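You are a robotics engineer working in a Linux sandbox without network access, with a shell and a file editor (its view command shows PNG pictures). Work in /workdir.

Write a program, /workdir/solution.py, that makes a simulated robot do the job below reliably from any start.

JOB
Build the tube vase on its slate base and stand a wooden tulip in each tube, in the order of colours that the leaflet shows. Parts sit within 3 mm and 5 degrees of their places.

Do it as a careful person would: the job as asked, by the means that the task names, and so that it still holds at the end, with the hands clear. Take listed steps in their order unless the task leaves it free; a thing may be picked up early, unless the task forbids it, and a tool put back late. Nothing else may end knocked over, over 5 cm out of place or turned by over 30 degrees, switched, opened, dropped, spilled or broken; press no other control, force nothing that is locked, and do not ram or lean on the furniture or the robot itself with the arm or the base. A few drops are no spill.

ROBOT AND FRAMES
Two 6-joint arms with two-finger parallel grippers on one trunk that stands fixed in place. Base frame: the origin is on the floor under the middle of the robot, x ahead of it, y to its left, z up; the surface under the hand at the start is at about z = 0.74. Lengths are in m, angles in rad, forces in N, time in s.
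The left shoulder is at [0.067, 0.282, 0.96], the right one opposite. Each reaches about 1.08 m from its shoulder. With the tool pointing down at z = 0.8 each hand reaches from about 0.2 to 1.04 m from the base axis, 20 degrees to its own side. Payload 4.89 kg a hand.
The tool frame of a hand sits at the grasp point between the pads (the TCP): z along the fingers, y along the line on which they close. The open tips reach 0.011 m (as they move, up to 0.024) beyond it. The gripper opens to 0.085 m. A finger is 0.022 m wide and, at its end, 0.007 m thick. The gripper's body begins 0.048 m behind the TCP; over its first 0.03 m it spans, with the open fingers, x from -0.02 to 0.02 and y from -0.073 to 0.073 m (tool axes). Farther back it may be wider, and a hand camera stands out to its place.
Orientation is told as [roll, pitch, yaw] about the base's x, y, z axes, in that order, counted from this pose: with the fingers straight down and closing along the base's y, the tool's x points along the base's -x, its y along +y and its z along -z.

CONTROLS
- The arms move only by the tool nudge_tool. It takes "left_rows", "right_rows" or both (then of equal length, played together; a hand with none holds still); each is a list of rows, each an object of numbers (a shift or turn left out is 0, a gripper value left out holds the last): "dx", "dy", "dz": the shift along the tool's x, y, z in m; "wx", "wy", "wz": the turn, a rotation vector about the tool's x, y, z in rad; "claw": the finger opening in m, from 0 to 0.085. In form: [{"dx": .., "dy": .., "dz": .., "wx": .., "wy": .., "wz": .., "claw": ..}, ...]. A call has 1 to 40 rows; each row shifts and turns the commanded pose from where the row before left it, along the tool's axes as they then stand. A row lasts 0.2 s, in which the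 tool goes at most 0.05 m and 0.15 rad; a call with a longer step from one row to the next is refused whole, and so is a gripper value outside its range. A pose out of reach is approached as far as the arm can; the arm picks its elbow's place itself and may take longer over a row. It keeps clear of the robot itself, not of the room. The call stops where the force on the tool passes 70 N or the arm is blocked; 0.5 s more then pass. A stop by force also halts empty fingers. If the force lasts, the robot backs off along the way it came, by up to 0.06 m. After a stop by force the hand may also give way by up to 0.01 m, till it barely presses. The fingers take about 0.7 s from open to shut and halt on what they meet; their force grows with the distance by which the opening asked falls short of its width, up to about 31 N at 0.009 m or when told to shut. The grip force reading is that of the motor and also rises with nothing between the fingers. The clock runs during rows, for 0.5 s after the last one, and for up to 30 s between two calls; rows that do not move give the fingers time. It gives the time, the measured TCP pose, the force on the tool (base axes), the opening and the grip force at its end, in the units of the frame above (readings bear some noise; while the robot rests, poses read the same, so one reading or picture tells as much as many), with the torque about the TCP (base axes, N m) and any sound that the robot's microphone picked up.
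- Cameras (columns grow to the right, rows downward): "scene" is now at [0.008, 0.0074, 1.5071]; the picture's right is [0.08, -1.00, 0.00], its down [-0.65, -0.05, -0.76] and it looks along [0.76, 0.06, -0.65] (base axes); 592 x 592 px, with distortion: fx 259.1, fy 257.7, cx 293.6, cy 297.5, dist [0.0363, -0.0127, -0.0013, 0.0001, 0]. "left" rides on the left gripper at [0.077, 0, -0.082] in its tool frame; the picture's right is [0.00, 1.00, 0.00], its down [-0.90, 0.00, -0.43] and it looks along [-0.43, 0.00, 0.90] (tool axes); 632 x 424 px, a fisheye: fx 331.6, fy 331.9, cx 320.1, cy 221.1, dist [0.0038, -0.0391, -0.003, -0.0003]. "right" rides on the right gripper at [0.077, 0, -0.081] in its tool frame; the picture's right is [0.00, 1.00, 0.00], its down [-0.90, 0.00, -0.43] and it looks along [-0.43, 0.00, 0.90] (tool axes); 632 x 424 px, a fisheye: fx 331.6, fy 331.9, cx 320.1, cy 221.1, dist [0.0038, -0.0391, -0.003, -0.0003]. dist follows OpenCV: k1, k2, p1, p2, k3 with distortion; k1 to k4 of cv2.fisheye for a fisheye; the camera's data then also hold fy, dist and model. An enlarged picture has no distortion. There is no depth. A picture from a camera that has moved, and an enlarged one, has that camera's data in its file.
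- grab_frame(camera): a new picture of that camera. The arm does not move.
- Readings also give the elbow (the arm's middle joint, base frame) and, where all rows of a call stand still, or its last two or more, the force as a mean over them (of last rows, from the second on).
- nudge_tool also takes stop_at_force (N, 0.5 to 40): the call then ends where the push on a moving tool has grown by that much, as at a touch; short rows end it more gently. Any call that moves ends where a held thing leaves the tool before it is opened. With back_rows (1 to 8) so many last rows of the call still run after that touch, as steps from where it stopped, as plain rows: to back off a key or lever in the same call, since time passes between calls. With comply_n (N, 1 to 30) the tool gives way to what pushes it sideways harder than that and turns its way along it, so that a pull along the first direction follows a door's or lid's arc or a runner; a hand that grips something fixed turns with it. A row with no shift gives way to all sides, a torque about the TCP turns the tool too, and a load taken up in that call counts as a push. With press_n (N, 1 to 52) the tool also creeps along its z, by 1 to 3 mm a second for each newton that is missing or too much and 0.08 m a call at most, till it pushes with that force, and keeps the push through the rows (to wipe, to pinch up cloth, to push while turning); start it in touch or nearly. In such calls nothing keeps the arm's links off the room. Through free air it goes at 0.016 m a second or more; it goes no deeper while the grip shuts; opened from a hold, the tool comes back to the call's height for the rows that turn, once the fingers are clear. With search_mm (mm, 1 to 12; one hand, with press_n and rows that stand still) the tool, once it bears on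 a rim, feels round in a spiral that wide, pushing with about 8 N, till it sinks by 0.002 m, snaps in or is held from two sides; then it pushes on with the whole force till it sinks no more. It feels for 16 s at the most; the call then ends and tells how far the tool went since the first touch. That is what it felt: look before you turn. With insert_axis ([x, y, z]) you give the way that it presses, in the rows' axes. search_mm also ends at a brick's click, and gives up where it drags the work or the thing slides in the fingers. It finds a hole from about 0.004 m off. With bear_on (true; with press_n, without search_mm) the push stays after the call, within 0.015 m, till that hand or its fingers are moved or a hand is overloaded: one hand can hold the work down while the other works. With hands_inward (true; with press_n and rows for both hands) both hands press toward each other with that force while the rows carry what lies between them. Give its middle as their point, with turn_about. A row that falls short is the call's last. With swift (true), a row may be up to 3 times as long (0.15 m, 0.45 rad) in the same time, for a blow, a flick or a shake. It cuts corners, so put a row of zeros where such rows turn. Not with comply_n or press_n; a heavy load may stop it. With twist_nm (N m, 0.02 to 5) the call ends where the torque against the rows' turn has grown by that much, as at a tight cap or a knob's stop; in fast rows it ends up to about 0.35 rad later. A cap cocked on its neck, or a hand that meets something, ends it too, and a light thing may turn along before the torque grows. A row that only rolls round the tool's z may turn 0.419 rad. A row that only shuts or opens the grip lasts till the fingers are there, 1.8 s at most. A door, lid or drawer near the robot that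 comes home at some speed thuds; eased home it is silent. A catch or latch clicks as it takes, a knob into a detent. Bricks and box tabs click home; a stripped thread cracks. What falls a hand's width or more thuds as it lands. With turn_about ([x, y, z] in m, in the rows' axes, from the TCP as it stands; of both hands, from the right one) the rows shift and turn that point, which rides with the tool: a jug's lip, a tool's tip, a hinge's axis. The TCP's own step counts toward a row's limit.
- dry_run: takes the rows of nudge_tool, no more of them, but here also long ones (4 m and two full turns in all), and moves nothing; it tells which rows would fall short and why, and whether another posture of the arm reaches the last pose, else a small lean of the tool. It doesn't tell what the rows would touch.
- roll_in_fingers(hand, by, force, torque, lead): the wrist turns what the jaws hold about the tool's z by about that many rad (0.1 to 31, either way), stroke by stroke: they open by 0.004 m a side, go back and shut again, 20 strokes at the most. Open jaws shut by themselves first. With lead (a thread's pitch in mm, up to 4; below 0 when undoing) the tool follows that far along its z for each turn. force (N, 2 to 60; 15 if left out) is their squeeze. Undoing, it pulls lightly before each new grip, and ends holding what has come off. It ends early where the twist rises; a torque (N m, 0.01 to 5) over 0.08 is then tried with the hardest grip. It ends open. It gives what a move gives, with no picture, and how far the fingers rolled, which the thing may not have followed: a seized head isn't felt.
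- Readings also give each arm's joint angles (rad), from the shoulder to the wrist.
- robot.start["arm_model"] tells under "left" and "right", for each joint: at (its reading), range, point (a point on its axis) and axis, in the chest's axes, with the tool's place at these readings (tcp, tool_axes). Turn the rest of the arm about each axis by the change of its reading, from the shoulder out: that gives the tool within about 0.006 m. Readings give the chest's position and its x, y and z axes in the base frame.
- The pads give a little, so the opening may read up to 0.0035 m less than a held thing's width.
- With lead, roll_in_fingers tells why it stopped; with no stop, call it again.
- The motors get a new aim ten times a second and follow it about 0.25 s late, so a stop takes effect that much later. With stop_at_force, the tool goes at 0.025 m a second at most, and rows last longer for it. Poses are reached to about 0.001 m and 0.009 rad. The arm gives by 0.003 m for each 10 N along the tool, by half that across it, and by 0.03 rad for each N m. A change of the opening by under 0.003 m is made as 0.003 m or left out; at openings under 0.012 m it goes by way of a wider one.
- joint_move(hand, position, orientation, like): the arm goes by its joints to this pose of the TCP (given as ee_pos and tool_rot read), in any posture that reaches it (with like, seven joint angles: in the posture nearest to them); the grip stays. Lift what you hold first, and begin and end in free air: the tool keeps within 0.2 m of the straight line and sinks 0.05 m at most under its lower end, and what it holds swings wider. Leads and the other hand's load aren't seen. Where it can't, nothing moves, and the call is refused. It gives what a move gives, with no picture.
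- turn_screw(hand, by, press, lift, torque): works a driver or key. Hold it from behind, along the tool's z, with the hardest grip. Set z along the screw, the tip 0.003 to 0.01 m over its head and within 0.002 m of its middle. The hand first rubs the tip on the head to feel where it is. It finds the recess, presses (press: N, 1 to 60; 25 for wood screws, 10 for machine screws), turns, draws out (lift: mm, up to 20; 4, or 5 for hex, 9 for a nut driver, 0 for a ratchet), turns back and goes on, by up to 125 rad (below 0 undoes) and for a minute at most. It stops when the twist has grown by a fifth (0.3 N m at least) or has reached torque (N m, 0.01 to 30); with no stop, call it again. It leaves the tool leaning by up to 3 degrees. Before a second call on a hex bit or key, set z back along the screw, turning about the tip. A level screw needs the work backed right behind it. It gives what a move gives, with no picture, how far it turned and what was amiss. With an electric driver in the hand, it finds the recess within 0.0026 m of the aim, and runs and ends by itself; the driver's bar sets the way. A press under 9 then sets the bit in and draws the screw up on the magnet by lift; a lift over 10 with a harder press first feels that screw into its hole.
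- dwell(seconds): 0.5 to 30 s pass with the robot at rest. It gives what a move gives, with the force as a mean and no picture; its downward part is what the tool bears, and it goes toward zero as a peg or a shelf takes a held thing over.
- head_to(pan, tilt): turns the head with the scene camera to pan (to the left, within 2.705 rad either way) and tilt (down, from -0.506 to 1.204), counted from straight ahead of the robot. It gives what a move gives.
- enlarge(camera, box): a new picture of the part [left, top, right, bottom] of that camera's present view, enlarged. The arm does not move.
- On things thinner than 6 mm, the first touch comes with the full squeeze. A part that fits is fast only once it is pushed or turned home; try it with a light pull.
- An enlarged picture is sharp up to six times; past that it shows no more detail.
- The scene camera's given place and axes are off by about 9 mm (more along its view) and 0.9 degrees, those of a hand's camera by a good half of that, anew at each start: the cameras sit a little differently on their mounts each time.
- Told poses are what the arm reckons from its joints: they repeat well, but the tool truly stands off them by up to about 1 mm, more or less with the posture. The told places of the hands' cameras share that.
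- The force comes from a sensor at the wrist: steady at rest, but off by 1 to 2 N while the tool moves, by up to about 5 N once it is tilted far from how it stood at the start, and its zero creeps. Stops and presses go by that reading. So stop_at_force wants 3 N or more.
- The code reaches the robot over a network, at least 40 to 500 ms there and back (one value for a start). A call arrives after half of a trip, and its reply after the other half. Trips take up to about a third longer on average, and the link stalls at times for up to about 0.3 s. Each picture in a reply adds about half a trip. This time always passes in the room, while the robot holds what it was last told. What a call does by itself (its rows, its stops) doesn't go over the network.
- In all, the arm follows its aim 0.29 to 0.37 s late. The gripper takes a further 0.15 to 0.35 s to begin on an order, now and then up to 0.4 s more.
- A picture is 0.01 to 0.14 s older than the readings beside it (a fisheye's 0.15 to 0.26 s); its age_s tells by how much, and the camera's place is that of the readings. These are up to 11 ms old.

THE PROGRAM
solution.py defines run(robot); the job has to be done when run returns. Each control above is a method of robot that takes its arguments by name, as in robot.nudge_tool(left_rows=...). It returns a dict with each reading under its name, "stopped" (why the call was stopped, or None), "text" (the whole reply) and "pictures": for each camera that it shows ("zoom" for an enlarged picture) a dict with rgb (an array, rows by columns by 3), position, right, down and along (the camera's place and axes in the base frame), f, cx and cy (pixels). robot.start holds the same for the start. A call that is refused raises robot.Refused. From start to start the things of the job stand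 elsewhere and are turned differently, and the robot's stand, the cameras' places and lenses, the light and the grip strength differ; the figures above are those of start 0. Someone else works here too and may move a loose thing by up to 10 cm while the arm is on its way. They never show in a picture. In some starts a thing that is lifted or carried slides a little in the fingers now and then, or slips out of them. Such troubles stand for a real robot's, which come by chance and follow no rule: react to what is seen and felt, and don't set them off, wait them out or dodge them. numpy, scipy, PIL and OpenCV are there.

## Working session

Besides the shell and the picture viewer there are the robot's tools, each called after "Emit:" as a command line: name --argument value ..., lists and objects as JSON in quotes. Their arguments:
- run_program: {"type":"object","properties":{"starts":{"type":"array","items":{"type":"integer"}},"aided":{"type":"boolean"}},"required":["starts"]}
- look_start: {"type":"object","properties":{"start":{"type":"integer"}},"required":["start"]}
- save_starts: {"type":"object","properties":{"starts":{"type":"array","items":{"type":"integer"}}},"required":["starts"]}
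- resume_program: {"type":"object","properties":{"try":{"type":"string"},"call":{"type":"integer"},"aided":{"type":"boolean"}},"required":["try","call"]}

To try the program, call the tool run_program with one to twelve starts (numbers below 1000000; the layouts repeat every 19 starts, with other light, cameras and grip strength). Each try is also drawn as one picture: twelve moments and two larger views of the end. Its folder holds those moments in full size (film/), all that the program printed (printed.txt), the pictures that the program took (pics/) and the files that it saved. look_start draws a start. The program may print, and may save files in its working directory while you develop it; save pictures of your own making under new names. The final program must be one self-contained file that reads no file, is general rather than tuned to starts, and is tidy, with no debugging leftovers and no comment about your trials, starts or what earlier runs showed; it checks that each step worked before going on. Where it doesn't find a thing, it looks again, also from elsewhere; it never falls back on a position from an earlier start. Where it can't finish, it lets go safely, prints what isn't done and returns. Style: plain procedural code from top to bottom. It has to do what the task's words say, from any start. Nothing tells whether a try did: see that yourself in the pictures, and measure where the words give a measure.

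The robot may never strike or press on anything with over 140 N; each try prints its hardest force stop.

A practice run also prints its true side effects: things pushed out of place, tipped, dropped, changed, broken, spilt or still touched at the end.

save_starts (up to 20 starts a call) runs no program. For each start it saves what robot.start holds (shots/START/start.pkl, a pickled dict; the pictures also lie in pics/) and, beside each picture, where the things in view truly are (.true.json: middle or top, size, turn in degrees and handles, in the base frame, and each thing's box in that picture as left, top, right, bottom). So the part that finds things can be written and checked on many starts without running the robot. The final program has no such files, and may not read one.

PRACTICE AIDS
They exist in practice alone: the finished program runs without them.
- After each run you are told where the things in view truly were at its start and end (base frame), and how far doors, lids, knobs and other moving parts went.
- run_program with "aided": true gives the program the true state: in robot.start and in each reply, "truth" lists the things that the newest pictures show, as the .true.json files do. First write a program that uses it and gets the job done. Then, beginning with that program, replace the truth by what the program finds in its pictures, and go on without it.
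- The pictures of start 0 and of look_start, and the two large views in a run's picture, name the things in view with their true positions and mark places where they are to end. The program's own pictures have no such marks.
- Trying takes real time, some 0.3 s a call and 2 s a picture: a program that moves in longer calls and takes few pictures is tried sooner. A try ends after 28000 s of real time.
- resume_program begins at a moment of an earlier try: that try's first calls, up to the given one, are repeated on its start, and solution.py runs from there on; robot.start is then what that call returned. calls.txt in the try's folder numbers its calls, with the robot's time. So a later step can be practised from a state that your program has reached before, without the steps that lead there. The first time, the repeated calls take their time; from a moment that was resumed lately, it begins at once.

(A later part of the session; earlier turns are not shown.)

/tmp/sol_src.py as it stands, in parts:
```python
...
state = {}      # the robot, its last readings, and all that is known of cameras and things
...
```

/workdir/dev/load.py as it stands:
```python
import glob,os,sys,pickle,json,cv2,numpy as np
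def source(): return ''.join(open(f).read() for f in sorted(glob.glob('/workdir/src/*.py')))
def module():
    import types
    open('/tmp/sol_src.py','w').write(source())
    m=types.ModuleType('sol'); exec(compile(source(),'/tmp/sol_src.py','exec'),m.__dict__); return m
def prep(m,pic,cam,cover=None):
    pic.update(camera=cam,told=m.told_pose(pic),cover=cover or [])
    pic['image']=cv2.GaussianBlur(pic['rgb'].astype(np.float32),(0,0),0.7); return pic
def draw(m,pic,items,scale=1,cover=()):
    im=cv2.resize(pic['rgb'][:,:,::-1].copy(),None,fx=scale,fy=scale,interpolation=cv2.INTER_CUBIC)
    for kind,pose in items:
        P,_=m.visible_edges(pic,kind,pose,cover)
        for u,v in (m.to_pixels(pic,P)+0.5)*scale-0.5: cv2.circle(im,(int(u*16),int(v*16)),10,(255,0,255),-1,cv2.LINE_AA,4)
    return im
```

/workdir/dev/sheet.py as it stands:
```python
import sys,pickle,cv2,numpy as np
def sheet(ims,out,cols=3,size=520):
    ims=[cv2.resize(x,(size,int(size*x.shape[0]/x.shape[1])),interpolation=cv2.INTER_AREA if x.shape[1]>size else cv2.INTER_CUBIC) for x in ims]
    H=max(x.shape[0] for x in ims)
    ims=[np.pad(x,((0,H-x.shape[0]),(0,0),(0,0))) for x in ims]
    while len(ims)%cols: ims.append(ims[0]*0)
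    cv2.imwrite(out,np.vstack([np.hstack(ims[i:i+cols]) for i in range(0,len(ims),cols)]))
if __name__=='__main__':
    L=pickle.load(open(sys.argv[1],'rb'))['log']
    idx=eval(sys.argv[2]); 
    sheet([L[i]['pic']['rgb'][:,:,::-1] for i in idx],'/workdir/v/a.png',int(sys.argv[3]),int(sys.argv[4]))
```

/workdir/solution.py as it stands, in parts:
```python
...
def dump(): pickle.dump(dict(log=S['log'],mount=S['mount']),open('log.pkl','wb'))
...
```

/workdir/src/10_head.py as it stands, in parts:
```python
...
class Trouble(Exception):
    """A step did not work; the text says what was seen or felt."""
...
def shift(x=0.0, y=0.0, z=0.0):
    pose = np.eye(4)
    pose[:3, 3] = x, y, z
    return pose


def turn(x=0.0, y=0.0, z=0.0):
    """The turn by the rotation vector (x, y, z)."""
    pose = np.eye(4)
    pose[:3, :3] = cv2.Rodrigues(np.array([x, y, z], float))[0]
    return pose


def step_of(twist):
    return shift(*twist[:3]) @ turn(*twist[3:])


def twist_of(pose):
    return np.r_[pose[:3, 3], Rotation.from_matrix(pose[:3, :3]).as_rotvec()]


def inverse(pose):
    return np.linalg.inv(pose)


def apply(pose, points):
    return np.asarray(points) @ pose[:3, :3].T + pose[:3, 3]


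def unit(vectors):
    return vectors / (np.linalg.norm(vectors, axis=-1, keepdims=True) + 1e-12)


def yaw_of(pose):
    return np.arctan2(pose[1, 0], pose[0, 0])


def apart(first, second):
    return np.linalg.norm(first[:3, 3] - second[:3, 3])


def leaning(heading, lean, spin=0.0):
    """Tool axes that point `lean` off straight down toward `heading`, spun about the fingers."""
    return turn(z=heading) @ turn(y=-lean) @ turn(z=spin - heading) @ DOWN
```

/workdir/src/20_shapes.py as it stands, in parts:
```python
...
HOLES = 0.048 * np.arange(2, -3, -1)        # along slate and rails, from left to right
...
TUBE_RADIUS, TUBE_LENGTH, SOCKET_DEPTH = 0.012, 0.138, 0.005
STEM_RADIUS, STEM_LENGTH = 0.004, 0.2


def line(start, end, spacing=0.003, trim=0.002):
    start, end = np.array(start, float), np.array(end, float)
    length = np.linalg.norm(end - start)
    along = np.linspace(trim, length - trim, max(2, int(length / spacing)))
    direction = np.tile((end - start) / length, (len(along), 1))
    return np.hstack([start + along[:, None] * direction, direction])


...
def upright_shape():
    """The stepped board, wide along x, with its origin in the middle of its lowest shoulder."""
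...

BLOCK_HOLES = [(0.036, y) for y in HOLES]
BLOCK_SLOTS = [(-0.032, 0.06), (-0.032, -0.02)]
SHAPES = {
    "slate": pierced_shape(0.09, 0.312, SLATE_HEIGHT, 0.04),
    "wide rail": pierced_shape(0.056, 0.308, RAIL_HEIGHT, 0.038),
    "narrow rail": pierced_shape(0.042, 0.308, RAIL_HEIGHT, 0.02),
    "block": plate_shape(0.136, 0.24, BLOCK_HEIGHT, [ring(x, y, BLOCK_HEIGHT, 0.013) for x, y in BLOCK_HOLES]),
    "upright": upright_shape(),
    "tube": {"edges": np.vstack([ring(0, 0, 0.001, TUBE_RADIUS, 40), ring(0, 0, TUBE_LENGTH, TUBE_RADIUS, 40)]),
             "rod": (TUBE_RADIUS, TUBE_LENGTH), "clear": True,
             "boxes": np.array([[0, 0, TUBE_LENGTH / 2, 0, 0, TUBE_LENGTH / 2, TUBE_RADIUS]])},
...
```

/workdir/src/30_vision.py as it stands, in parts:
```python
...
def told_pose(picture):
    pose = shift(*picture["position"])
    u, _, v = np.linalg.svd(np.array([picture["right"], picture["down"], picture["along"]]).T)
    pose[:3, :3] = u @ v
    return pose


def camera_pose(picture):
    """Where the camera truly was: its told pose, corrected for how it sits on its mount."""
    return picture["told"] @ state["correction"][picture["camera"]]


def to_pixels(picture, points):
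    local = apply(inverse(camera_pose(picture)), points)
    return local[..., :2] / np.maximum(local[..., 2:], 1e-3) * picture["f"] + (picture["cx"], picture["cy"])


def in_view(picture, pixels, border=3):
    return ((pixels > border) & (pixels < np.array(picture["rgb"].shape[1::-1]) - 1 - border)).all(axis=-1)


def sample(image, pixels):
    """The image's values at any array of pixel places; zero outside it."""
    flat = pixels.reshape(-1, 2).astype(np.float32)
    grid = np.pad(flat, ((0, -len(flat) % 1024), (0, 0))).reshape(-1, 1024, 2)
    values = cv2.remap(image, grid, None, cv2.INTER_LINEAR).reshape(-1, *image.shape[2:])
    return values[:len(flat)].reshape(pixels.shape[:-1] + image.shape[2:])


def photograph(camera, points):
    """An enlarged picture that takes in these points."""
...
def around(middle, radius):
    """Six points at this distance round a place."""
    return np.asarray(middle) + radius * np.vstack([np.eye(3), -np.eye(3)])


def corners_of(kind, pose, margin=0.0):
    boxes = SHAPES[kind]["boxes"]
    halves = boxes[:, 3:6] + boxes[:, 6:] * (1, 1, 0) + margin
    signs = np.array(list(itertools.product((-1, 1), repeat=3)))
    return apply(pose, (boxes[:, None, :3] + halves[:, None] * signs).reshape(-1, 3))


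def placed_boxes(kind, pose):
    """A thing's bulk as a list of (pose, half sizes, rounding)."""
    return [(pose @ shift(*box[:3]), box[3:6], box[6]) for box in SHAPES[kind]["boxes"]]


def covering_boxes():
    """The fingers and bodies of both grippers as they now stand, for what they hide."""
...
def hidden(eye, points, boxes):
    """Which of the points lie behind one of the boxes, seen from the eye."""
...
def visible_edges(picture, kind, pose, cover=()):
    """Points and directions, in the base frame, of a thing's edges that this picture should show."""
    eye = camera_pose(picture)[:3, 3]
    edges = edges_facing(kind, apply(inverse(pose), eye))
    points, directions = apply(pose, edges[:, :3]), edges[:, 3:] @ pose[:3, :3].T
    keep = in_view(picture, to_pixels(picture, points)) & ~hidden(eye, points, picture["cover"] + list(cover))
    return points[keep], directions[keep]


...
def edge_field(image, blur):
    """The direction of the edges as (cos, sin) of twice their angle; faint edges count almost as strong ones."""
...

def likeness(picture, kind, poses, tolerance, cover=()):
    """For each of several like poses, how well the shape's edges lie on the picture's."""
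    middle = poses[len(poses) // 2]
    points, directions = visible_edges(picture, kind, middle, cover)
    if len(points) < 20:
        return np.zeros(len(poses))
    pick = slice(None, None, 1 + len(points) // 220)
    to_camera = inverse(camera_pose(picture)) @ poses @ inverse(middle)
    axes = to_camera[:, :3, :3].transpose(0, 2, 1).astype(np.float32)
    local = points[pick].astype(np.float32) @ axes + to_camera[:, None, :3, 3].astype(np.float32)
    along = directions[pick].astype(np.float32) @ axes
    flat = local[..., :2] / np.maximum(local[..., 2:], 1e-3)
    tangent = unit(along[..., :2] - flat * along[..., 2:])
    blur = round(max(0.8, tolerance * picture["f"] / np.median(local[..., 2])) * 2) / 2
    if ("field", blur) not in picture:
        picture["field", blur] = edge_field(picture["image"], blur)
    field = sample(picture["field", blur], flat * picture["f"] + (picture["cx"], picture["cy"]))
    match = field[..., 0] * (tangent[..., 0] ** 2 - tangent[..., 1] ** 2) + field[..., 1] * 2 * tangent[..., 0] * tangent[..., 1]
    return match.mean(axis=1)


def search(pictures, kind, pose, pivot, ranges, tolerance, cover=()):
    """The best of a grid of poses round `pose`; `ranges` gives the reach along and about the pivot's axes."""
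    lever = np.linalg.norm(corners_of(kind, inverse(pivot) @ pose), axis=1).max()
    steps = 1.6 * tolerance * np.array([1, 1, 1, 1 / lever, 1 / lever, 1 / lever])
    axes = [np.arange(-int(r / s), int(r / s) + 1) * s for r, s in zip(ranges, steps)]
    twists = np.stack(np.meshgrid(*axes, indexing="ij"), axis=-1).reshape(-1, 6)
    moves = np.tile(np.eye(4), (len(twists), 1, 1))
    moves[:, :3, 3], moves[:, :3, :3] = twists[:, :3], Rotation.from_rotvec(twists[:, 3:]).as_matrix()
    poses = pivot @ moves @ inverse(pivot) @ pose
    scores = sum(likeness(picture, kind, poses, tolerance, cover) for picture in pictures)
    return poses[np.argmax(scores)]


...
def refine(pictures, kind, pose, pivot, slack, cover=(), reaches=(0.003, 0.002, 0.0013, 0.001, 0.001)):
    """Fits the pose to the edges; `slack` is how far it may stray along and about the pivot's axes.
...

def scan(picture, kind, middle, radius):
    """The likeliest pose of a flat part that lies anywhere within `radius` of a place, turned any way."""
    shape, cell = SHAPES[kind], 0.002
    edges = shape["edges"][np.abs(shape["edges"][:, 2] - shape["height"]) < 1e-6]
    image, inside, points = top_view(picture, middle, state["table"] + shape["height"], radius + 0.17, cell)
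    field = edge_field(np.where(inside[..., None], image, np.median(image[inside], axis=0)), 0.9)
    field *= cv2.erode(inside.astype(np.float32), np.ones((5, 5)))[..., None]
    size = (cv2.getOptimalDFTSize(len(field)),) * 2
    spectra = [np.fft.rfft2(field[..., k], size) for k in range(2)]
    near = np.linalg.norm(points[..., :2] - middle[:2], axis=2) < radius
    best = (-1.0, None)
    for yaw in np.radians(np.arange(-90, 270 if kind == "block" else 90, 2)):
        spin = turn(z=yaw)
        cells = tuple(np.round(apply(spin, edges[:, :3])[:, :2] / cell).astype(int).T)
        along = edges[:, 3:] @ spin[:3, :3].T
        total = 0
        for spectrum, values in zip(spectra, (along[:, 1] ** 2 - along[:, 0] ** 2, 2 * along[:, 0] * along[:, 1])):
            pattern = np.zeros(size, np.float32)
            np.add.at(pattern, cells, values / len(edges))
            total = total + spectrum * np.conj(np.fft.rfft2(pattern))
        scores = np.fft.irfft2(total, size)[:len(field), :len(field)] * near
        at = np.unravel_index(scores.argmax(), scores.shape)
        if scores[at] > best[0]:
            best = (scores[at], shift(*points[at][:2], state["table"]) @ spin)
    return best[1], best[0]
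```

View /workdir/v/a.png

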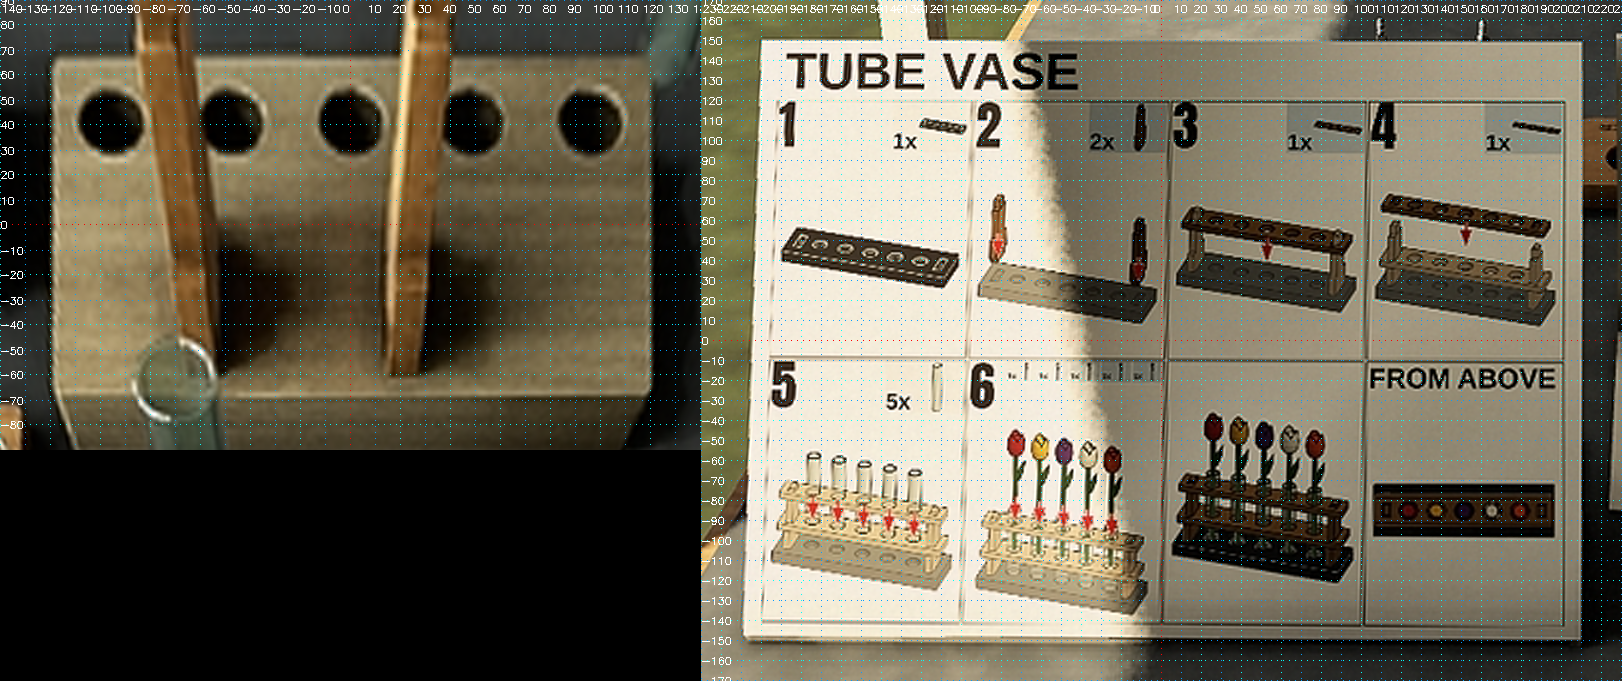

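```bash
cd /workdir/src; python3 - <<'E'
s=open('20_shapes.py').read()
s=s.replace("BLOCK_HOLES = [(0.036, y) for y in HOLES]","""def on_leaflet(right, up):
    \"\"\"A place on the printed sheet, in the frame of the leaflet's foot.\"\"\"
    return np.array([up * np.sin(LEAFLET_LEAN), -right, up * np.cos(LEAFLET_LEAN)])


def leaflet_shape():
    \"\"\"The sheet's rim, the grid of its eight panels, and the strip that shows the vase from above.\"\"\"
    ends = [((-0.21, up), (0.21, up)) for up in (0.0, 0.297)] + [((right, 0.0), (right, 0.297)) for right in (-0.21, 0.21)]
    ends += [((-0.2, up), (0.2, up)) for up in (0.139, 0.268)] + [((right, 0.008), (right, 0.268)) for right in (-0.1, 0.0, 0.1)]
    edges = [line(on_leaflet(*a), on_leaflet(*b), 0.008) for a, b in ends]
    strip = [on_leaflet(STRIP[0] + a * 0.0455, STRIP[1] + b * 0.013) for a, b in ((-1, -1), (1, -1), (1, 1), (-1, 1))]
    edges += [line(strip[i - 1], strip[i], 0.002) for i in range(4)]
    boxes = [[*on_leaflet(0, up) + (0.03, 0, 0), 0.042, 0.21, 0.019, 0] for up in np.arange(0.02, 0.29, 0.037)]
    return {"edges": np.vstack(edges), "boxes": np.array(boxes), "clear": True}


BLOCK_HOLES = [(0.041, y) for y in HOLES]""")
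s=s.replace("STEM_RADIUS, STEM_LENGTH = 0.004, 0.2\n","STEM_RADIUS, STEM_LENGTH = 0.004, 0.2\nLEAFLET_LEAN, STRIP, DOT_PITCH = 0.5, (0.151, 0.064), 0.014\n")
s=s.replace('''    "upright": upright_shape(),\n''','''    "upright": upright_shape(),\n    "leaflet": leaflet_shape(),\n''')
open('20_shapes.py','w').write(s)
s=open('30_vision.py').read()
s=s.replace('''def scan(picture, kind, middle, radius):
    """The likeliest pose of a flat part that lies anywhere within `radius` of a place, turned any way."""''','''def scan(picture, kind, middle, radius, skip=()):
    """The likeliest pose of a flat part within `radius` of a place, turned any way, but not on the `skip` boxes."""''')
s=s.replace('''    field *= cv2.erode(inside.astype(np.float32), np.ones((5, 5)))[..., None]
''','''    eye = camera_pose(picture)[:3, 3]
    free = ~hidden(eye, 2 * points.reshape(-1, 3) - eye, skip).reshape(inside.shape)
    field *= cv2.erode((inside & free).astype(np.float32), np.ones((5, 5)))[..., None]
''')
s=s.replace('''    scores = sum(likeness(picture, kind, poses, tolerance, cover) for picture in pictures)
''','''    scores = sum(likeness(picture, kind, pose, poses, tolerance, cover) for picture in pictures)
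''')
a=s.index('def likeness'); b=s.index('def search')
s=s[:a]+'''def likeness(picture, kind, guess, poses, tolerance, cover=()):
    """For each of many poses near a guess, how well the shape's edges lie on the picture's."""
    points, directions = visible_edges(picture, kind, guess, cover)
    if len(points) < 20:
        return np.zeros(len(poses))
    pick = slice(None, None, 1 + len(points) // 220)
    points, directions = points[pick].astype(np.float32), directions[pick].astype(np.float32)
    distance = np.median(apply(inverse(camera_pose(picture)), points)[:, 2])
    blur = round(max(0.8, tolerance * picture["f"] / distance) * 2) / 2
    if ("field", blur) not in picture:
        picture["field", blur] = edge_field(picture["image"], blur)
    scores = []
    for batch in np.array_split(poses, 1 + len(poses) // 2000):
        to_camera = (inverse(camera_pose(picture)) @ batch @ inverse(guess)).astype(np.float32)
        axes = to_camera[:, :3, :3].transpose(0, 2, 1)
        local, along = points @ axes + to_camera[:, None, :3, 3], directions @ axes
        flat = local[..., :2] / np.maximum(local[..., 2:], 1e-3)
        x, y = np.moveaxis(along[..., :2] - flat * along[..., 2:], -1, 0)
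        field = sample(picture["field", blur], flat * picture["f"] + (picture["cx"], picture["cy"]))
        scores.append(((field[..., 0] * (x * x - y * y) + field[..., 1] * 2 * x * y) / (x * x + y * y + 1e-9)).mean(axis=1))
    return np.concatenate(scores)


'''+s[b:]
open('30_vision.py','w').write(s)
E
cat > 40_motion.py <<'E'
# ---------------------------------------------------------------------------------------------
# The arms: reach and clearance
# ---------------------------------------------------------------------------------------------

UPPER_ARM, FOREARM, WRIST_OFFSET, WRIST_LINK, TOOL_LENGTH = 0.425, 0.392, 0.1333, 0.1, 0.242
MAX_SPAN = 0.807        # from the shoulder to the forearm's end, with the elbow still a little bent


def tool_pose(hand):
    pose = shift(*state["readings"][hand + "_ee_pos"])
    pose[:3, :3] = Rotation.from_euler("xyz", state["readings"][hand + "_tool_rot"]).as_matrix()
    return pose @ DOWN


def finger_gap(hand):
    return state["readings"][hand + "_finger_gap"]


def finger_reach(gap):
    """How far the tips stand out beyond the tool's point; they swing forward as they close."""
    return np.sqrt(0.0575 ** 2 - (gap / 2 - 0.0057) ** 2) - 0.033


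def gripper_balls(gap):
    """The gripper and its camera as balls (x, y, z, radius) in the tool's frame, with some room added."""
    half, tips = gap / 2, finger_reach(gap)
    balls = [(0, 0, z, 0.048) for z in (-0.105, -0.14, -0.175, -0.21)] + [(0.083, 0, -0.093, 0.033), (0.055, 0, -0.11, 0.024)]
    for x, y in itertools.product((-1, 1), repeat=2):
        balls += [(x * 0.007, y * (half + 0.004), tips - z, 0.0048) for z in (0.004, 0.012, 0.02, 0.028, 0.035)]
        balls += [(x * 0.005, y * (half + 0.011), tips - 0.04, 0.014), (x * 0.005, y * (half + 0.021), tips - 0.054, 0.015),
                  (x * 0.008, y * (half / 2 + 0.008), -0.06, 0.016), (x * 0.005, y * (0.05 + half / 4), -0.066, 0.019),
                  (x * 0.005, y * (0.046 + half / 4), -0.088, 0.021)]
    return np.array(balls)


def part_balls(kind):
    """A part's bulk as balls in its own frame."""
    balls = []
    for *middle, a, b, c, rounding in SHAPES[kind]["boxes"]:
        half = np.array([a + rounding, b + rounding, c])
        radius = half.min()
        axes = [np.linspace(radius - h, h - radius, 1 + int(np.ceil((h - radius) / 0.011 - 1e-6))) for h in half]
        balls += [(*(np.array(middle) + at), radius + 0.001) for at in itertools.product(*axes)]
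    return np.array(balls)


def arm_balls(hand, poses):
    """For each tool pose, the arm as balls, and the strain of that posture: 0 is easy, 1 is at a limit."""
    shoulder, fingers = state["shoulder"][hand], poses[:, :3, 2]
    wrist = poses[:, :3, 3] - TOOL_LENGTH * fingers
    x, y, _ = (wrist - shoulder).T
    pan = np.arctan2(y, x) + SIDE[hand] * np.arcsin(np.minimum(1, WRIST_OFFSET / np.hypot(x, y)))
    across = np.c_[-np.sin(pan), np.cos(pan), np.zeros(len(pan))]
    link = unit(np.cross(fingers, across))
    bend = wrist - WRIST_LINK * link
    end = bend + SIDE[hand] * WRIST_OFFSET * across
    span = np.linalg.norm(end - shoulder, axis=1, keepdims=True)
    toward = (end - shoulder) / span
    part = np.minimum((span ** 2 + UPPER_ARM ** 2 - FOREARM ** 2) / (2 * span), UPPER_ARM)
    elbow = shoulder + part * toward + np.sqrt(UPPER_ARM ** 2 - part ** 2) * np.cross(toward, across)
    roll = np.arccos(np.clip(-(poses[:, :3, 0] * link).sum(axis=1), -1, 1))
    strain = np.max([(span[:, 0] - 0.76) / (MAX_SPAN - 0.76), (0.36 - span[:, 0]) / 0.08, (roll - 2.0) / 0.7,
                     (np.abs((fingers * across).sum(axis=1)) - 0.7) / 0.2, (-link[:, 2] - 0.6) / 0.25, np.zeros(len(pan))], axis=0)
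    centres = [wrist, wrist - 0.015 * fingers, (wrist + bend) / 2, bend - 0.015 * link, (bend + end) / 2, end + SIDE[hand] * 0.008 * across]
    centres += [end + k * (elbow - end) for k in (0.15, 0.3, 0.45, 0.6, 0.8, 1.0)]
    return np.concatenate([np.stack(centres, axis=1), np.full((len(pan), len(centres), 1), 0.062)], axis=2), strain


def obstacles(hand, ignore=()):
    """All that this arm has to keep clear of, as boxes."""
    table = state["table"] + (0.0 if state["surveyed"] else 0.16)
    boxes = [(shift(1.1, -0.5, table - 0.2), np.array([0.65, 1.5, 0.2]), 0),
             (shift(0.5, state["left bound"] + 0.2, 1.0), np.array([1.5, 0.2, 1.0]), 0)]
    for x, top in state["back bounds"]:
        boxes.append((shift(x + 0.2, -0.2, state["table"] + top[0]), np.array([0.2, 1.0, top[1]]), 0))
    for name, thing in state["things"].items():
        if name not in ignore and thing["pose"] is not None:
            boxes += placed_boxes(thing["kind"], thing["pose"])
    other = tool_pose(OTHER[hand])
    boxes += [(other @ shift(0.015, 0, -0.1), np.array([0.115, 0.1, 0.15]), 0)]
    boxes += [(shift(*ball[:3]), np.array([0, 0, 0.08]), 0.085) for ball in arm_balls(OTHER[hand], other[None])[0][0]]
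    return boxes


def crowding(hand, poses, balls, boxes, room=0.015):
    """A cost for passing through these tool poses: infinite if one is out of reach or touches something."""
    poses = np.asarray(poses)
    arm, strain = arm_balls(hand, poses)
    if strain.max() > 1:
        return np.inf
    carried = balls[:, :3] @ poses[:, :3, :3].transpose(0, 2, 1) + poses[:, None, :3, 3]
    centres = np.concatenate([carried, arm[..., :3]], axis=1)
    radii = np.r_[balls[:, 3], arm[0, :, 3]]
    cost = strain.max() ** 2
    for pose, half, rounding in boxes:
        outside = np.maximum(np.abs((centres - pose[:3, 3]) @ pose[:3, :3]) - half, 0)
        level = np.maximum(np.hypot(outside[..., 0], outside[..., 1]) - rounding, 0)
        gaps = (np.hypot(level, outside[..., 2]) - radii).min(axis=1)
        if gaps.min() < 0:
            return np.inf
        tight = np.maximum(0, 1 - gaps / room) ** 2
        cost += (tight.max() + tight.mean()) / 2
    return cost


# ---------------------------------------------------------------------------------------------
# The arms: moves
# ---------------------------------------------------------------------------------------------

def lean_and_spin(pose):
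    fingers = pose[:3, 2]
    lean = unit(np.array([fingers[1], -fingers[0], 0.0])) * np.arccos(np.clip(-fingers[2], -1, 1))
    return lean, yaw_of(turn(*-lean) @ pose @ DOWN)


def between(start, goal, shares):
    """Poses along the straight way; the spin never goes round by the back, where the wrist has its stop."""
    shares = np.asarray(shares, float)[:, None]
    (lean_0, spin_0), (lean_1, spin_1) = lean_and_spin(start), lean_and_spin(goal)
    leans = Rotation.from_rotvec(lean_0 + shares * (lean_1 - lean_0))
    spins = Rotation.from_rotvec((spin_0 + shares * (spin_1 - spin_0)) * np.array([0, 0, 1]))
    poses = np.tile(np.eye(4), (len(shares), 1, 1))
    poses[:, :3, :3] = (leans * spins).as_matrix() @ DOWN[:3, :3]
    poses[:, :3, 3] = start[:3, 3] + shares * (goal[:3, 3] - start[:3, 3])
    return poses


def angle_between(start, goal):
    (lean_0, spin_0), (lean_1, spin_1) = lean_and_spin(start), lean_and_spin(goal)
    lean, spin = np.linalg.norm(lean_1 - lean_0), abs(spin_1 - spin_0)
    return np.sqrt(lean ** 2 + spin ** 2 + 1.5 * lean * spin)


def way_through(stops, spacing=0.015):
    """Closely spaced poses on the way through these stops."""
    counts = [2 + int(max(apart(a, b), 0.15 * angle_between(a, b)) / spacing) for a, b in zip(stops, stops[1:])]
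    return np.concatenate([between(a, b, np.linspace(0, 1, n)) for a, b, n in zip(stops, stops[1:], counts)])


def play(hand, poses, rest=1, gap=None, **options):
    """Sends the tool through these poses, a row for each. Gives True if no stop ended the move."""
    rows = []
    for before, after in zip([state["aim"][hand], *poses], poses):
        rows.append(dict(zip(("dx", "dy", "dz", "wx", "wy", "wz"), map(float, twist_of(inverse(before) @ after)))))
    rows += [{"dx": 0.0} for _ in range(rest)]
    if gap is not None:
        rows[0]["claw"] = float(gap)
    for first in range(0, len(rows), 40):
        state["readings"] = state["robot"].nudge_tool(**{hand + "_rows": rows[first:first + 40]}, **options)
        if len(poses):
            state["aim"][hand] = poses[min(first + 40, len(poses)) - 1]
        miss = twist_of(inverse(state["aim"][hand]) @ tool_pose(hand))
        astray = np.linalg.norm(miss[:3]) > 0.004 or np.linalg.norm(miss[3:]) > 0.03
        if state["readings"]["stopped"] or (astray and first + 40 >= len(rows)):
            state["aim"][hand] = tool_pose(hand)
            return False
    return True


def move(hand, stops, gap=None, pace=1.0):
    """Moves through free air by straight lines, easing in and out of each stop."""
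    poses = []
    for start, goal in zip([state["aim"][hand], *stops], stops):
        count = 1 + int(1.6 * max(apart(start, goal) / 0.048, angle_between(start, goal) / 0.14) / pace)
        times = np.arange(1, count + 1) / count
        poses += list(between(start, goal, times - 0.6 * np.sin(2 * np.pi * times) / (2 * np.pi)))
    if not play(hand, poses, gap=gap):
        raise Trouble(f"the {hand} hand did not get where it was sent: {state['readings']['stopped'] or 'it fell short'}")


def settle(hand, goal):
    """Moves a short way, and works off what the readings show to be left."""
    move(hand, [goal])
    for _ in range(3):
        miss = twist_of(inverse(goal) @ tool_pose(hand))
        if np.linalg.norm(miss[:3]) < 0.0004 and np.linalg.norm(miss[3:]) < 0.003:
            return
        state["aim"][hand] = tool_pose(hand)
        move(hand, [goal])


def feel(hand, goal, row_length, force):
    """Creeps toward the goal. Gives True if it got there without being pushed back by this force."""
    start = state["aim"][hand]
    count = 1 + int(apart(start, goal) / row_length)
    return play(hand, list(between(start, goal, np.arange(1, count + 1) / count)), rest=0, stop_at_force=force)


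def set_fingers(hand, gap):
    play(hand, [], rest=3, gap=gap)


def carried_balls(hand, gap=None):
    """The gripper's balls together with those of what it holds."""
    balls = gripper_balls(max(finger_gap(hand), gap or 0.0))
    if state["held"][hand]:
        name, hold = state["held"][hand]
        load = part_balls(state["things"][name]["kind"])
        balls = np.vstack([balls, np.c_[apply(hold, load[:, :3]), load[:, 3]]])
    return balls


def route(hand, goal, gap=None):
    """The stops of the best free way to the goal: straight, or up, over and down. None if there is none."""
    start, balls, boxes = state["aim"][hand], carried_balls(hand, gap), obstacles(hand)
    ways = [[goal]]
    top = max(start[2, 3], goal[2, 3])
    for rise, pull_start, pull_goal in itertools.product((0.0, 0.04, 0.09, 0.15, 0.21), (0.0, 0.06, 0.14), (0.0, 0.06, 0.14)):
        vias = []
        for pose, pull in ((start, pull_start), (goal, pull_goal)):
            inward = pull * unit(state["shoulder"][hand][:2] - pose[:2, 3])
            vias.append(shift(*inward, top + rise - pose[2, 3]) @ pose)
        ways.append([via for via, end in zip(vias, (start, goal)) if apart(via, end) > 0.001] + [goal])
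    best, least = None, np.inf
    lengths = [sum(apart(a, b) + 0.03 for a, b in zip([start, *way], way)) for way in ways]
    for index in np.argsort(lengths):
        if 2 * lengths[index] >= least:
            break
        poses = way_through([start, *ways[index]], 0.02)
        away = np.linalg.norm(poses[:, :3, 3] - start[:3, 3], axis=1) > 0.012
        away[-1] = True
        cost = 2 * lengths[index] + crowding(hand, poses[away], balls, boxes, room=0.03)
        if cost < least:
            best, least = ways[index], cost
    return best


def travel(hand, goal, gap=None):
    stops = route(hand, goal, gap)
    if stops is None:
        raise Trouble(f"the {hand} hand has no free way to {np.round(goal[:3, 3], 3)}")
    move(hand, stops, gap, 0.8 if state["held"][hand] else 1.0)


def park(hand):
    """Takes the hand back beside the scene camera's view of the table."""
    shoulder = state["shoulder"][hand]
    goal = shift(shoulder[0] + 0.36, shoulder[1] - 0.11, state["table"] + 0.38) @ DOWN
    if apart(goal, state["aim"][hand]) > 0.01:
        travel(hand, goal)


def view(hand, target, distance, heading=0.0, lean=0.0, spin=0.0):
    """Brings the hand's camera to look at a place, leaning further outward where the reach asks for it."""
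    outward = unit(np.asarray(target[:2]) - state["shoulder"][hand][:2])
    for extra, farther in itertools.product((0.0, 0.15, 0.3, 0.45, 0.6, 0.8), (0.0, 0.05)):
        x, y = lean * np.array([np.cos(heading), np.sin(heading)]) + extra * outward
        pose = leaning(np.arctan2(y, x), np.hypot(x, y), spin)
        eye = state["mount"][hand][:3, 3] + (distance + farther) * unit(np.array([-0.2, 0.0, 1.0]))
        pose[:3, 3] = target - pose[:3, :3] @ eye
        if crowding(hand, [pose], gripper_balls(0.085), obstacles(hand)) < 0.9:
            stops = route(hand, pose, 0.085)
            if stops is not None:
                move(hand, stops, 0.085)
                return True
    return False


E
cat > 50_survey.py <<'E'
# ---------------------------------------------------------------------------------------------
# Finding the flat parts and calibrating the cameras on them
# ---------------------------------------------------------------------------------------------

FLAT = ("wide rail", "narrow rail", "slate", "block")
ON_TABLE = np.array([0.02, 0.02, 0.0003, 0.001, 0.001, 0.1])


def pose_of(name):
    return state["things"][name]["pose"]


def note(name, kind, pose):
    state["things"][name] = {"kind": kind, "pose": pose}


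def boxes_of(names):
    return [box for name in names if pose_of(name) is not None
            for box in placed_boxes(state["things"][name]["kind"], pose_of(name))]


def all_but(*names):
    """The boxes of all other things that one cannot see through."""
    return boxes_of(name for name, thing in state["things"].items()
                    if name not in names and not SHAPES[thing["kind"]].get("clear"))


def begin(robot):
    start = robot.start
    state.clear()
    state.update({"robot": robot, "readings": start, "table": 0.74, "things": {}, "surveyed": False,
                  "held": {hand: None for hand in HANDS}, "back bounds": [],
                  "correction": {camera: np.eye(4) for camera in ("scene", *HANDS)}})
    state["aim"] = {hand: tool_pose(hand) for hand in HANDS}
    state["mount"] = {hand: inverse(tool_pose(hand)) @ told_pose(start["pictures"][hand]) for hand in HANDS}
    state["shoulder"] = {hand: np.add(start["chest position"], start["arm_model"][hand]["point"][0]) for hand in HANDS}
    arm = arm_balls("left", tool_pose("left")[None])[0][0]
    state["left bound"] = max(state["shoulder"]["left"][1] + 0.13, (arm[:, 1] + arm[:, 3]).max() + 0.01)


def turn_head(pan, tilt):
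    state["robot"].head_to(pan=pan, tilt=tilt)
    state["scene view"] = state["robot"].grab_frame(camera="scene")["pictures"]["scene"]


def find_flat(picture, kind, middle, radius):
    """The pose of a flat part in this picture, or None."""
    others = boxes_of(name for name in FLAT if name != kind and name in state["things"])
    pose, score = scan(picture, kind, middle, radius, others)
    pose, share, _ = refine([picture], kind, pose, pose, np.array([0.01, 0.01, 0.01, 0.01, 0.01, 0.1]), others)
    return pose if score > 0.22 and share > 0.35 else None


def find_flat_parts():
    """A first, rough look for the slate, the rails and the block."""
    middle = np.array([0.75, -0.05, state["table"]])
    for attempt, (aside, width) in enumerate(((0.0, 0.45), (-0.15, 0.4), (0.15, 0.4), (-0.1, 0.0), (0.1, 0.0))):
        place = middle + (0, aside, 0)
        if width:
            picture = photograph("scene", around(place, width) * (1, 1, 0) + (0, 0, place[2]))
        elif view("right", place, 0.45, lean=0.3):
            picture = photograph("right", around(place, 0.35))
        for kind in FLAT:
            if kind not in state["things"]:
                pose = find_flat(picture, kind, place, 0.42)
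                if pose is not None:
                    note(kind, kind, pose)
        if all(kind in state["things"] for kind in FLAT):
            return
    raise Trouble("not found: " + ", ".join(kind for kind in FLAT if kind not in state["things"]))


def sightings_in(picture):
    """The flat parts as this one picture shows them: name, pose before the camera, and weights for its error."""
    found = []
    for name in FLAT:
        guess, cover = pose_of(name), all_but(name)
        if in_view(picture, to_pixels(picture, corners_of(name, guess))).mean() < 0.7:
            continue
        pose = search([picture], name, guess, guess, (0.036, 0.036, 0, 0, 0, 0.05), 0.002, cover)
        pose, share, information = refine([picture], name, pose, pose, np.array([0.02, 0.02, 0.02, 0.03, 0.03, 0.1]), cover)
        if share > 0.4:
            error = inverse(information + np.eye(6)) + np.diag([0.0004] * 3 + [0.0015] * 3) ** 2
            found.append((picture, name, inverse(camera_pose(picture)) @ pose, np.linalg.cholesky(inverse(error)).T))
    return found


def calibrate(sightings):
    """Solves for how each camera sits on its mount, for the table's height and for the flat parts' poses."""
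    cameras = list(state["correction"])

    def unpack(values):
        corrections = {camera: step_of(values[6 * i:6 * i + 6]) for i, camera in enumerate(cameras)}
        poses = {name: shift(x, y, values[18]) @ turn(z=yaw) for name, (x, y, yaw) in zip(FLAT, values[19:].reshape(-1, 3))}
        return corrections, poses

    def misfits(values):
        corrections, poses = unpack(values)
        errors = [weights @ twist_of(inverse(picture["told"] @ corrections[picture["camera"]] @ seen) @ poses[name])
                  for picture, name, seen, weights in sightings]
        usual = np.r_[[0.015] * 3, [0.025] * 3, ([0.008] * 3 + [0.015] * 3) * 2]
        return np.r_[np.ravel(errors), values[:18] / usual, (values[18] - 0.74) / 0.002]

    values = np.concatenate([twist_of(state["correction"][camera]) for camera in cameras] + [[state["table"]]]
                            + [[*pose_of(name)[:2, 3], yaw_of(pose_of(name))] for name in FLAT])
    for loss in ("soft_l1", "cauchy"):
        values = least_squares(misfits, values, loss=loss, f_scale=2.0, x_scale=0.001).x
    state["correction"], poses = unpack(values)
    state["table"] = values[18]
    for name in FLAT:
        note(name, name, poses[name])
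    return np.abs(misfits(values)[:6 * len(sightings)]).reshape(-1, 6).max(axis=1) < 6


def calibration_views(hand):
    """Pictures of the rails and the slate with the wrist turned and leant in different ways."""
    sightings, inward = [], -SIDE[hand] * np.pi / 2
    for distance, heading, lean, spin in ((0.34, 0.0, 0.1, 0.0), (0.3, 0.0, 0.0, inward), (0.36, inward, 0.5, inward),
                                          (0.3, 0.0, 0.65, 0.0), (0.36, inward, 0.45, -inward), (0.3, 0.0, 0.0, -inward)):
        middle = np.mean([pose_of(name)[:3, 3] for name in ("slate", "narrow rail", "narrow rail", "wide rail")], axis=0)
        if view(hand, middle, distance, heading, lean, spin):
            points = np.vstack([corners_of(name, pose_of(name), 0.015) for name in FLAT[:3]])
            sightings += sightings_in(photograph(hand, points))
    return sightings


E
cat > ../dev/rec.py <<'E'


# ---- development recorder ----
import pickle, time, traceback
_inner_run = run
class _Recorder:
    def __init__(self, robot):
        self._r = robot; self.start = robot.start; self.Refused = robot.Refused
        self.log = [('start', None, self._slim(robot.start))]
    def _slim(self, r):
        r = dict(r)
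        r['pictures'] = {k: {a: (cv2.imencode('.png', b, [16, 1])[1] if a == 'rgb' else b) for a, b in v.items()} for k, v in r.get('pictures', {}).items()}
        return r
    def __getattr__(self, name):
        def call(**kw):
            r = getattr(self._r, name)(**kw)
            self.log.append((name, kw, self._slim(r)))
            n = len(self.log) - 1
            if r.get('truth'): state['truth'] = r['truth']
            extra = [l for l in r['text'].split('\n') if name in ('nudge_tool', 'dwell') and not l.startswith(('time_s', 'left_', 'right_', 'chest', 'head pan', 'stops so', 'left joints', 'right joints'))]
            if extra: print('   #%d t=%.0f' % (n, r.get('time_s', 0)), ' | '.join(extra)[:300])
            state['call'] = n
            return r
        return call
def run(robot):
    rec = _Recorder(robot)
    try:
        _inner_run(rec)
    except Exception:
        print('CRASH'); print(traceback.format_exc())
    print('cpu', round(time.process_time(), 1))
    pickle.dump(rec.log, open('rec.pkl', 'wb'))
E
cat > ../dev/m3.py <<'E'
def run(robot):
    begin(robot)
    for hand in HANDS: park(hand)
    turn_head(0.0,0.65)
    find_flat_parts()
    for n in FLAT: print(n,pose_of(n)[:3,3].round(4),np.degrees(yaw_of(pose_of(n))).round(2))
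    s=pose_of('slate')[:3,3]; b=pose_of('block')[:3,3]
    scene=[photograph('scene',around(s+(-0.03,0.12,0.05),0.38)),photograph('scene',around(b+(0.03,0.08,0.05),0.38))]
    sight=sum((sightings_in(p) for p in scene),[])
    photograph('scene',around(s+(0.19,0.2,0.12),0.27))
    photograph('scene',around(s+(0.17,0.05,0.05),0.12))
    sight+=calibration_views('left')
    if view('left',s+(-0.05,0.3,0.03),0.33,-1.57*-1,0.2,0): photograph('left',around(s+(-0.05,0.3,0.03),0.22))
    park('left')
    sight+=calibration_views('right')
    pics=[]
    for at,h,l,sp in (((0.0,0.05),0,0.6,0),((0.05,0.1),0.9,0.65,0.9),((0.05,0.05),-0.7,0.65,-0.7)):
        T=b+(*at,0.06)
        if view('right',T,0.42,h,l,sp): pics.append(photograph('right',around(T,0.3)))
    sight+=sum((sightings_in(p) for p in pics),[])
    ok=calibrate(sight)
    print(len(sight),ok.astype(int),[s[0]['camera'][0]+s[1][0] for s in sight])
    for c,v in state['correction'].items(): print(c,(twist_of(v)*1e3).round(1))
    for n in FLAT: print(n,pose_of(n)[:3,3].round(4),np.degrees(yaw_of(pose_of(n))).round(2))
    pickle.dump({k:state[k] for k in('correction','things','table','mount')},open('state.pkl','wb'))
E
cd ..; cat src/*.py dev/m3.py dev/rec.py > solution.py; python3 -c "import solution"
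```

```text
(no output)
```

Emit:
run_program --starts '[0]' --aided true

```text
start 0: the program ran to its end; ended at 98 s after 42 calls; force stops 0; side effects: none; picture: runs/005_start0/film.png
truly, at the start (base frame, m): slate base middle [0.812, -0.001, 0.752], turned -85.0 degrees; oak upright middle [0.733, -0.255, 0.822], turned -90.0 degrees; oak upright middle [0.733, -0.335, 0.822], turned -90.0 degrees; wide rail middle [0.582, -0.011, 0.746], turned -79.0 degrees; narrow rail middle [0.69, -0.01, 0.746], turned -91.0 degrees; glass tube middle [0.928, -0.416, 0.809], turned 147.0 degrees; wooden tulip middle [0.706, 0.317, 0.77], turned -89.0 degrees; glass tube middle [0.567, -0.292, 0.809], turned -15.0 degrees; wooden tulip middle [0.708, 0.217, 0.77], turned -89.0 degrees; glass tube middle [0.964, -0.171, 0.809], turned 4.0 degrees; wooden tulip middle [0.704, 0.417, 0.77], turned -89.0 degrees; glass tube middle [1.011, -0.11, 0.809], turned 21.0 degrees; wooden tulip middle [0.707, 0.267, 0.77], turned -89.0 degrees; glass tube middle [0.909, -0.313, 0.809], turned 136.0 degrees; wooden tulip middle [0.705, 0.367, 0.77], turned -89.0 degrees; tulip rest middle [0.704, 0.318, 0.756], turned -89.0 degrees
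truly, at the end (base frame, m): slate base middle [0.812, -0.001, 0.752], turned -85.0 degrees; oak upright middle [0.733, -0.255, 0.822], turned -90.0 degrees; oak upright middle [0.733, -0.335, 0.822], turned -90.0 degrees; wide rail middle [0.582, -0.011, 0.746], turned -79.0 degrees; narrow rail middle [0.69, -0.01, 0.746], turned -91.0 degrees; glass tube middle [0.928, -0.416, 0.809], turned 147.0 degrees; wooden tulip middle [0.706, 0.317, 0.77], turned -89.0 degrees; glass tube middle [0.567, -0.292, 0.809], turned -15.0 degrees; wooden tulip middle [0.708, 0.217, 0.77], turned -89.0 degrees; glass tube middle [0.964, -0.171, 0.809], turned 4.0 degrees; wooden tulip middle [0.704, 0.417, 0.77], turned -89.0 degrees; glass tube middle [1.011, -0.11, 0.809], turned 21.0 degrees; wooden tulip middle [0.707, 0.267, 0.77], turned -89.0 degrees; glass tube middle [0.909, -0.313, 0.809], turned 136.0 degrees; wooden tulip middle [0.705, 0.367, 0.77], turned -89.0 degrees; tube block middle [0.765, -0.315, 0.756], turned -90.0 degrees
wide rail [ 0.5748 -0.0282  0.7491] 11.56
narrow rail [ 0.6858 -0.0275  0.7457] -0.57
slate [ 0.8067 -0.0191  0.7459] 5.77
block [ 0.7619 -0.334   0.7504] -0.15
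47 [1 1 1 1 1 1 1 1 1 1 1 1 0 0 0 0 1 1 0 1 1 1 1 1 1 1 1 1 1 1 1 0 1 0 1 1 1
 1 1 1 1 1 1 1 0 1 1] ['sw', 'sn', 'ss', 'sb', 'lw', 'ln', 'ls', 'lw', 'ln', 'ls', 'lw', 'ln', 'ls', 'lw', 'ln', 'lb', 'lw', 'ln', 'ls', 'lw', 'ln', 'ls', 'rw', 'rn', 'rs', 'rw', 'rn', 'rs', 'rw', 'rn', 'rs', 'rw', 'rn', 'rb', 'rw', 'rn', 'rs', 'rw', 'rn', 'rs', 'rs', 'rb', 'rw', 'rn', 'rs', 'rb', 'rb']
scene [ -5.    6.7   6.9   4.4 -11.9  11.6]
left [-2.3  1.9  0.3 -0.7  4.9  2.8]
right [-5.   0.4  1.8 -1.9  3.1  2.8]
wide rail [ 0.5812 -0.0096  0.7398] 11.15
narrow rail [ 0.6895 -0.0084  0.7398] -1.33
slate [8.113e-01 6.000e-04 7.398e-01] 5.52
block [ 0.7644 -0.3139  0.7398] 0.07
cpu 11.9
```

```bash
cd /workdir/dev; cat >> load.py <<'E'
def fat(r):
    r=dict(r); r['pictures']={k:{a:(cv2.imdecode(b,1) if a=='rgb' else b) for a,b in v.items()} for k,v in r.get('pictures',{}).items()}; return r
class End(BaseException): pass
class Replay:
    class Refused(Exception): pass
    def __init__(s,run,stop=None):
        s.log=pickle.load(open(f'/workdir/runs/{run}/rec.pkl','rb')); s.start=fat(s.log[0][2]); s.i=0; s.stop=stop
    def __getattr__(s,name):
        def call(**kw):
            s.i+=1
            if s.i>=len(s.log) or s.log[s.i][0]!=name or (s.stop and s.i>=s.stop): raise End(f'call {s.i}: {name}')
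            return fat(s.log[s.i][2])
        return call
def pictures(m,run):
    """all enlarged pictures of a run, prepared as photograph() does, with the call number"""
    rp=Replay(run); m.begin(rp); out=[]
    for i,(name,kw,r) in enumerate(rp.log):
        if 'left_ee_pos' in r: m.state['readings']=r
        if name=='enlarge':
            p=prep(m,fat(r)['pictures']['zoom'],kw['camera'],m.covering_boxes()); p['call']=i; p['truth']=r.get('truth')
            if kw['camera']!='scene': p['tool']=p['told']@m.inverse(m.state['mount'][kw['camera']]); p['gap']=m.finger_gap(kw['camera'])
            out.append(p)
    return out
E
cat > t6.py <<'E'
from load import *
from sheet import sheet
np.set_printoptions(suppress=True,linewidth=200)
m=module(); run=sys.argv[1]
P=pictures(m,run); m.state.update(pickle.load(open(f'../runs/{run}/state.pkl','rb')))
for hand in ('left','right'):
    S=sum((m.sightings_in(p) for p in P if p['camera']==hand),[])
    ok=m.calibrate(S); print(hand,(m.twist_of(m.state['correction'][hand])*1e3).round(1),m.state['table'])
    for n in m.FLAT: print('  ',n,m.pose_of(n)[:3,3].round(4),np.degrees(m.yaw_of(m.pose_of(n))).round(2))
    for (p,n,seen,w),o in zip(S,ok):
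        pose=m.pose_of(n)
        e=m.twist_of(m.inverse(pose)@m.camera_pose(p)@seen)*1e3
        q,share,_=m.refine([p],n,pose,pose,m.ON_TABLE,m.all_but(n))
        if hand=='right':print(p['call'],n[:6],e.round(1),o,(m.twist_of(m.inverse(pose)@q)*1e3)[[0,1,5]].round(1),round(share,2))
R=[p for p in P if p['camera']=='right']
sheet([draw(m,p,[(n,m.pose_of(n)) for n in m.FLAT],2)[200:1100] for p in (R[1],R[3])],'../v/a.png',1,1264)
E
python3 t6.py 005_start0
```

```text
left [-2.1  2.2 -1.  -1.   5.   2.9] 0.7391836767131891
   wide rail [ 0.581  -0.0101  0.7392] 11.14
   narrow rail [ 0.6893 -0.0086  0.7392] -1.34
   slate [0.8112 0.0002 0.7392] 5.48
   block [ 0.7645 -0.3153  0.7392] 0.02
right [-4.5  0.4  1.8 -1.9  1.8  2.5] 0.7396835810283892
   wide rail [ 0.5812 -0.0096  0.7397] 11.11
   narrow rail [ 0.6896 -0.0083  0.7397] -1.34
   slate [0.8116 0.0007 0.7397] 5.51
   block [ 0.7647 -0.314   0.7397] 0.09
26 wide r [ 0.5  0.4  0.8 -5.2  0.7  0.3] True [0.5 0.3 0.1] 0.82
26 narrow [ 0.4  0.4  0.1  0.8 -1.8  0.1] True [ 0.4  0.4 -0.1] 0.87
26 slate [-0.1  0.2  0.3 -1.1  1.5 -0.8] True [ 0.1  0.2 -0.1] 0.68
28 wide r [-0.2  0.   0.3  0.7  4.5 -0.3] True [-0.2  0.2 -0.1] 0.85
28 narrow [-0.2  0.1  0.8 -2.8  4.4  0. ] True [-0.2  0.2 -0.1] 0.89
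28 slate [  0.4   0.1  -0.3   3.8 -12.1   1. ] True [-0.1  0.  -0.4] 0.81
30 wide r [-0.4  0.2 -0.3  1.8 17.6 -0.7] True [-0.2 -0.2 -0.4] 0.7
30 narrow [-0.2 -0.8  0.9 -3.1  5.1 -0.1] True [-0.1 -0.3 -0.1] 0.84
30 slate [  1.5   1.3  -2.2   7.3 -22.8   2.5] True [-0.1 -0.3 -0.9] 0.69
32 wide r [-0.  -0.8  0.4  0.5  7.3  0.1] True [ 0.2 -0.6 -0.3] 0.73
32 narrow [ 0.4 -1.8 -0.3  8.2 -3.1  8.9] True [ 0.  -0.9 -0.5] 0.59
32 slate [-0.3 -1.9 -0.8  3.   0.8  4.8] True [-1.2 -1.6 -0.5] 0.45
32 block [ 9.9 -5.7 -5.2  7.6 -9.5  6. ] False [ 2.8 -2.1  5.1] 0.45
34 wide r [-0.3  0.   0.   0.5  9.6  0.2] True [-0.2  0.   0.2] 0.74
34 narrow [-0.  -0.3  1.3 -7.3 -3.2  0.3] True [-0.1  0.   0.3] 0.86
34 slate [  0.6   0.2  -0.9   3.9 -14.    1.8] True [-0.2 -0.2  0.4] 0.75
36 wide r [-0.2  0.2  0.  -5.5  8.6  2.6] True [-0.1  0.1  0.8] 0.83
36 narrow [ 0.1  0.4  0.5 -5.  -6.9 -0.2] True [0.  0.3 0.1] 0.81
36 slate [ 0.6  0.3 -0.7 -2.3 -9.7 -1.5] True [ 0.1  0.2 -0.7] 0.77
38 slate [ 0.7  0.6 -2.1  5.  -0.6  6. ] True [-1.4 -0.6  0.8] 0.65
38 block [-0.3  0.1  0.4 -0.7 16.7 -0.5] True [-0.7  0.2 -1.1] 0.52
40 wide r [  0.6   3.4  -2.7   4.6 -35.2   0.1] True [-0.2  0.3 -0.4] 0.58
40 narrow [  0.8   2.8  -2.2   4.9 -67.5   0.7] True [-0.3  0.1 -0.3] 0.5
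40 slate [  7.9  13.4 -10.2  24.  -58.3  12.6] False [-0.7 -1.1 -2. ] 0.49
40 block [  0.5   0.8  -1.1   5.7 -12.6   1.1] True [-0.1  0.4 -1.2] 0.78
42 block [ 0.1 -0.6 -0.6 -0.3 -4.4 -1. ] True [-0.3 -0.3 -1.1] 0.58
```

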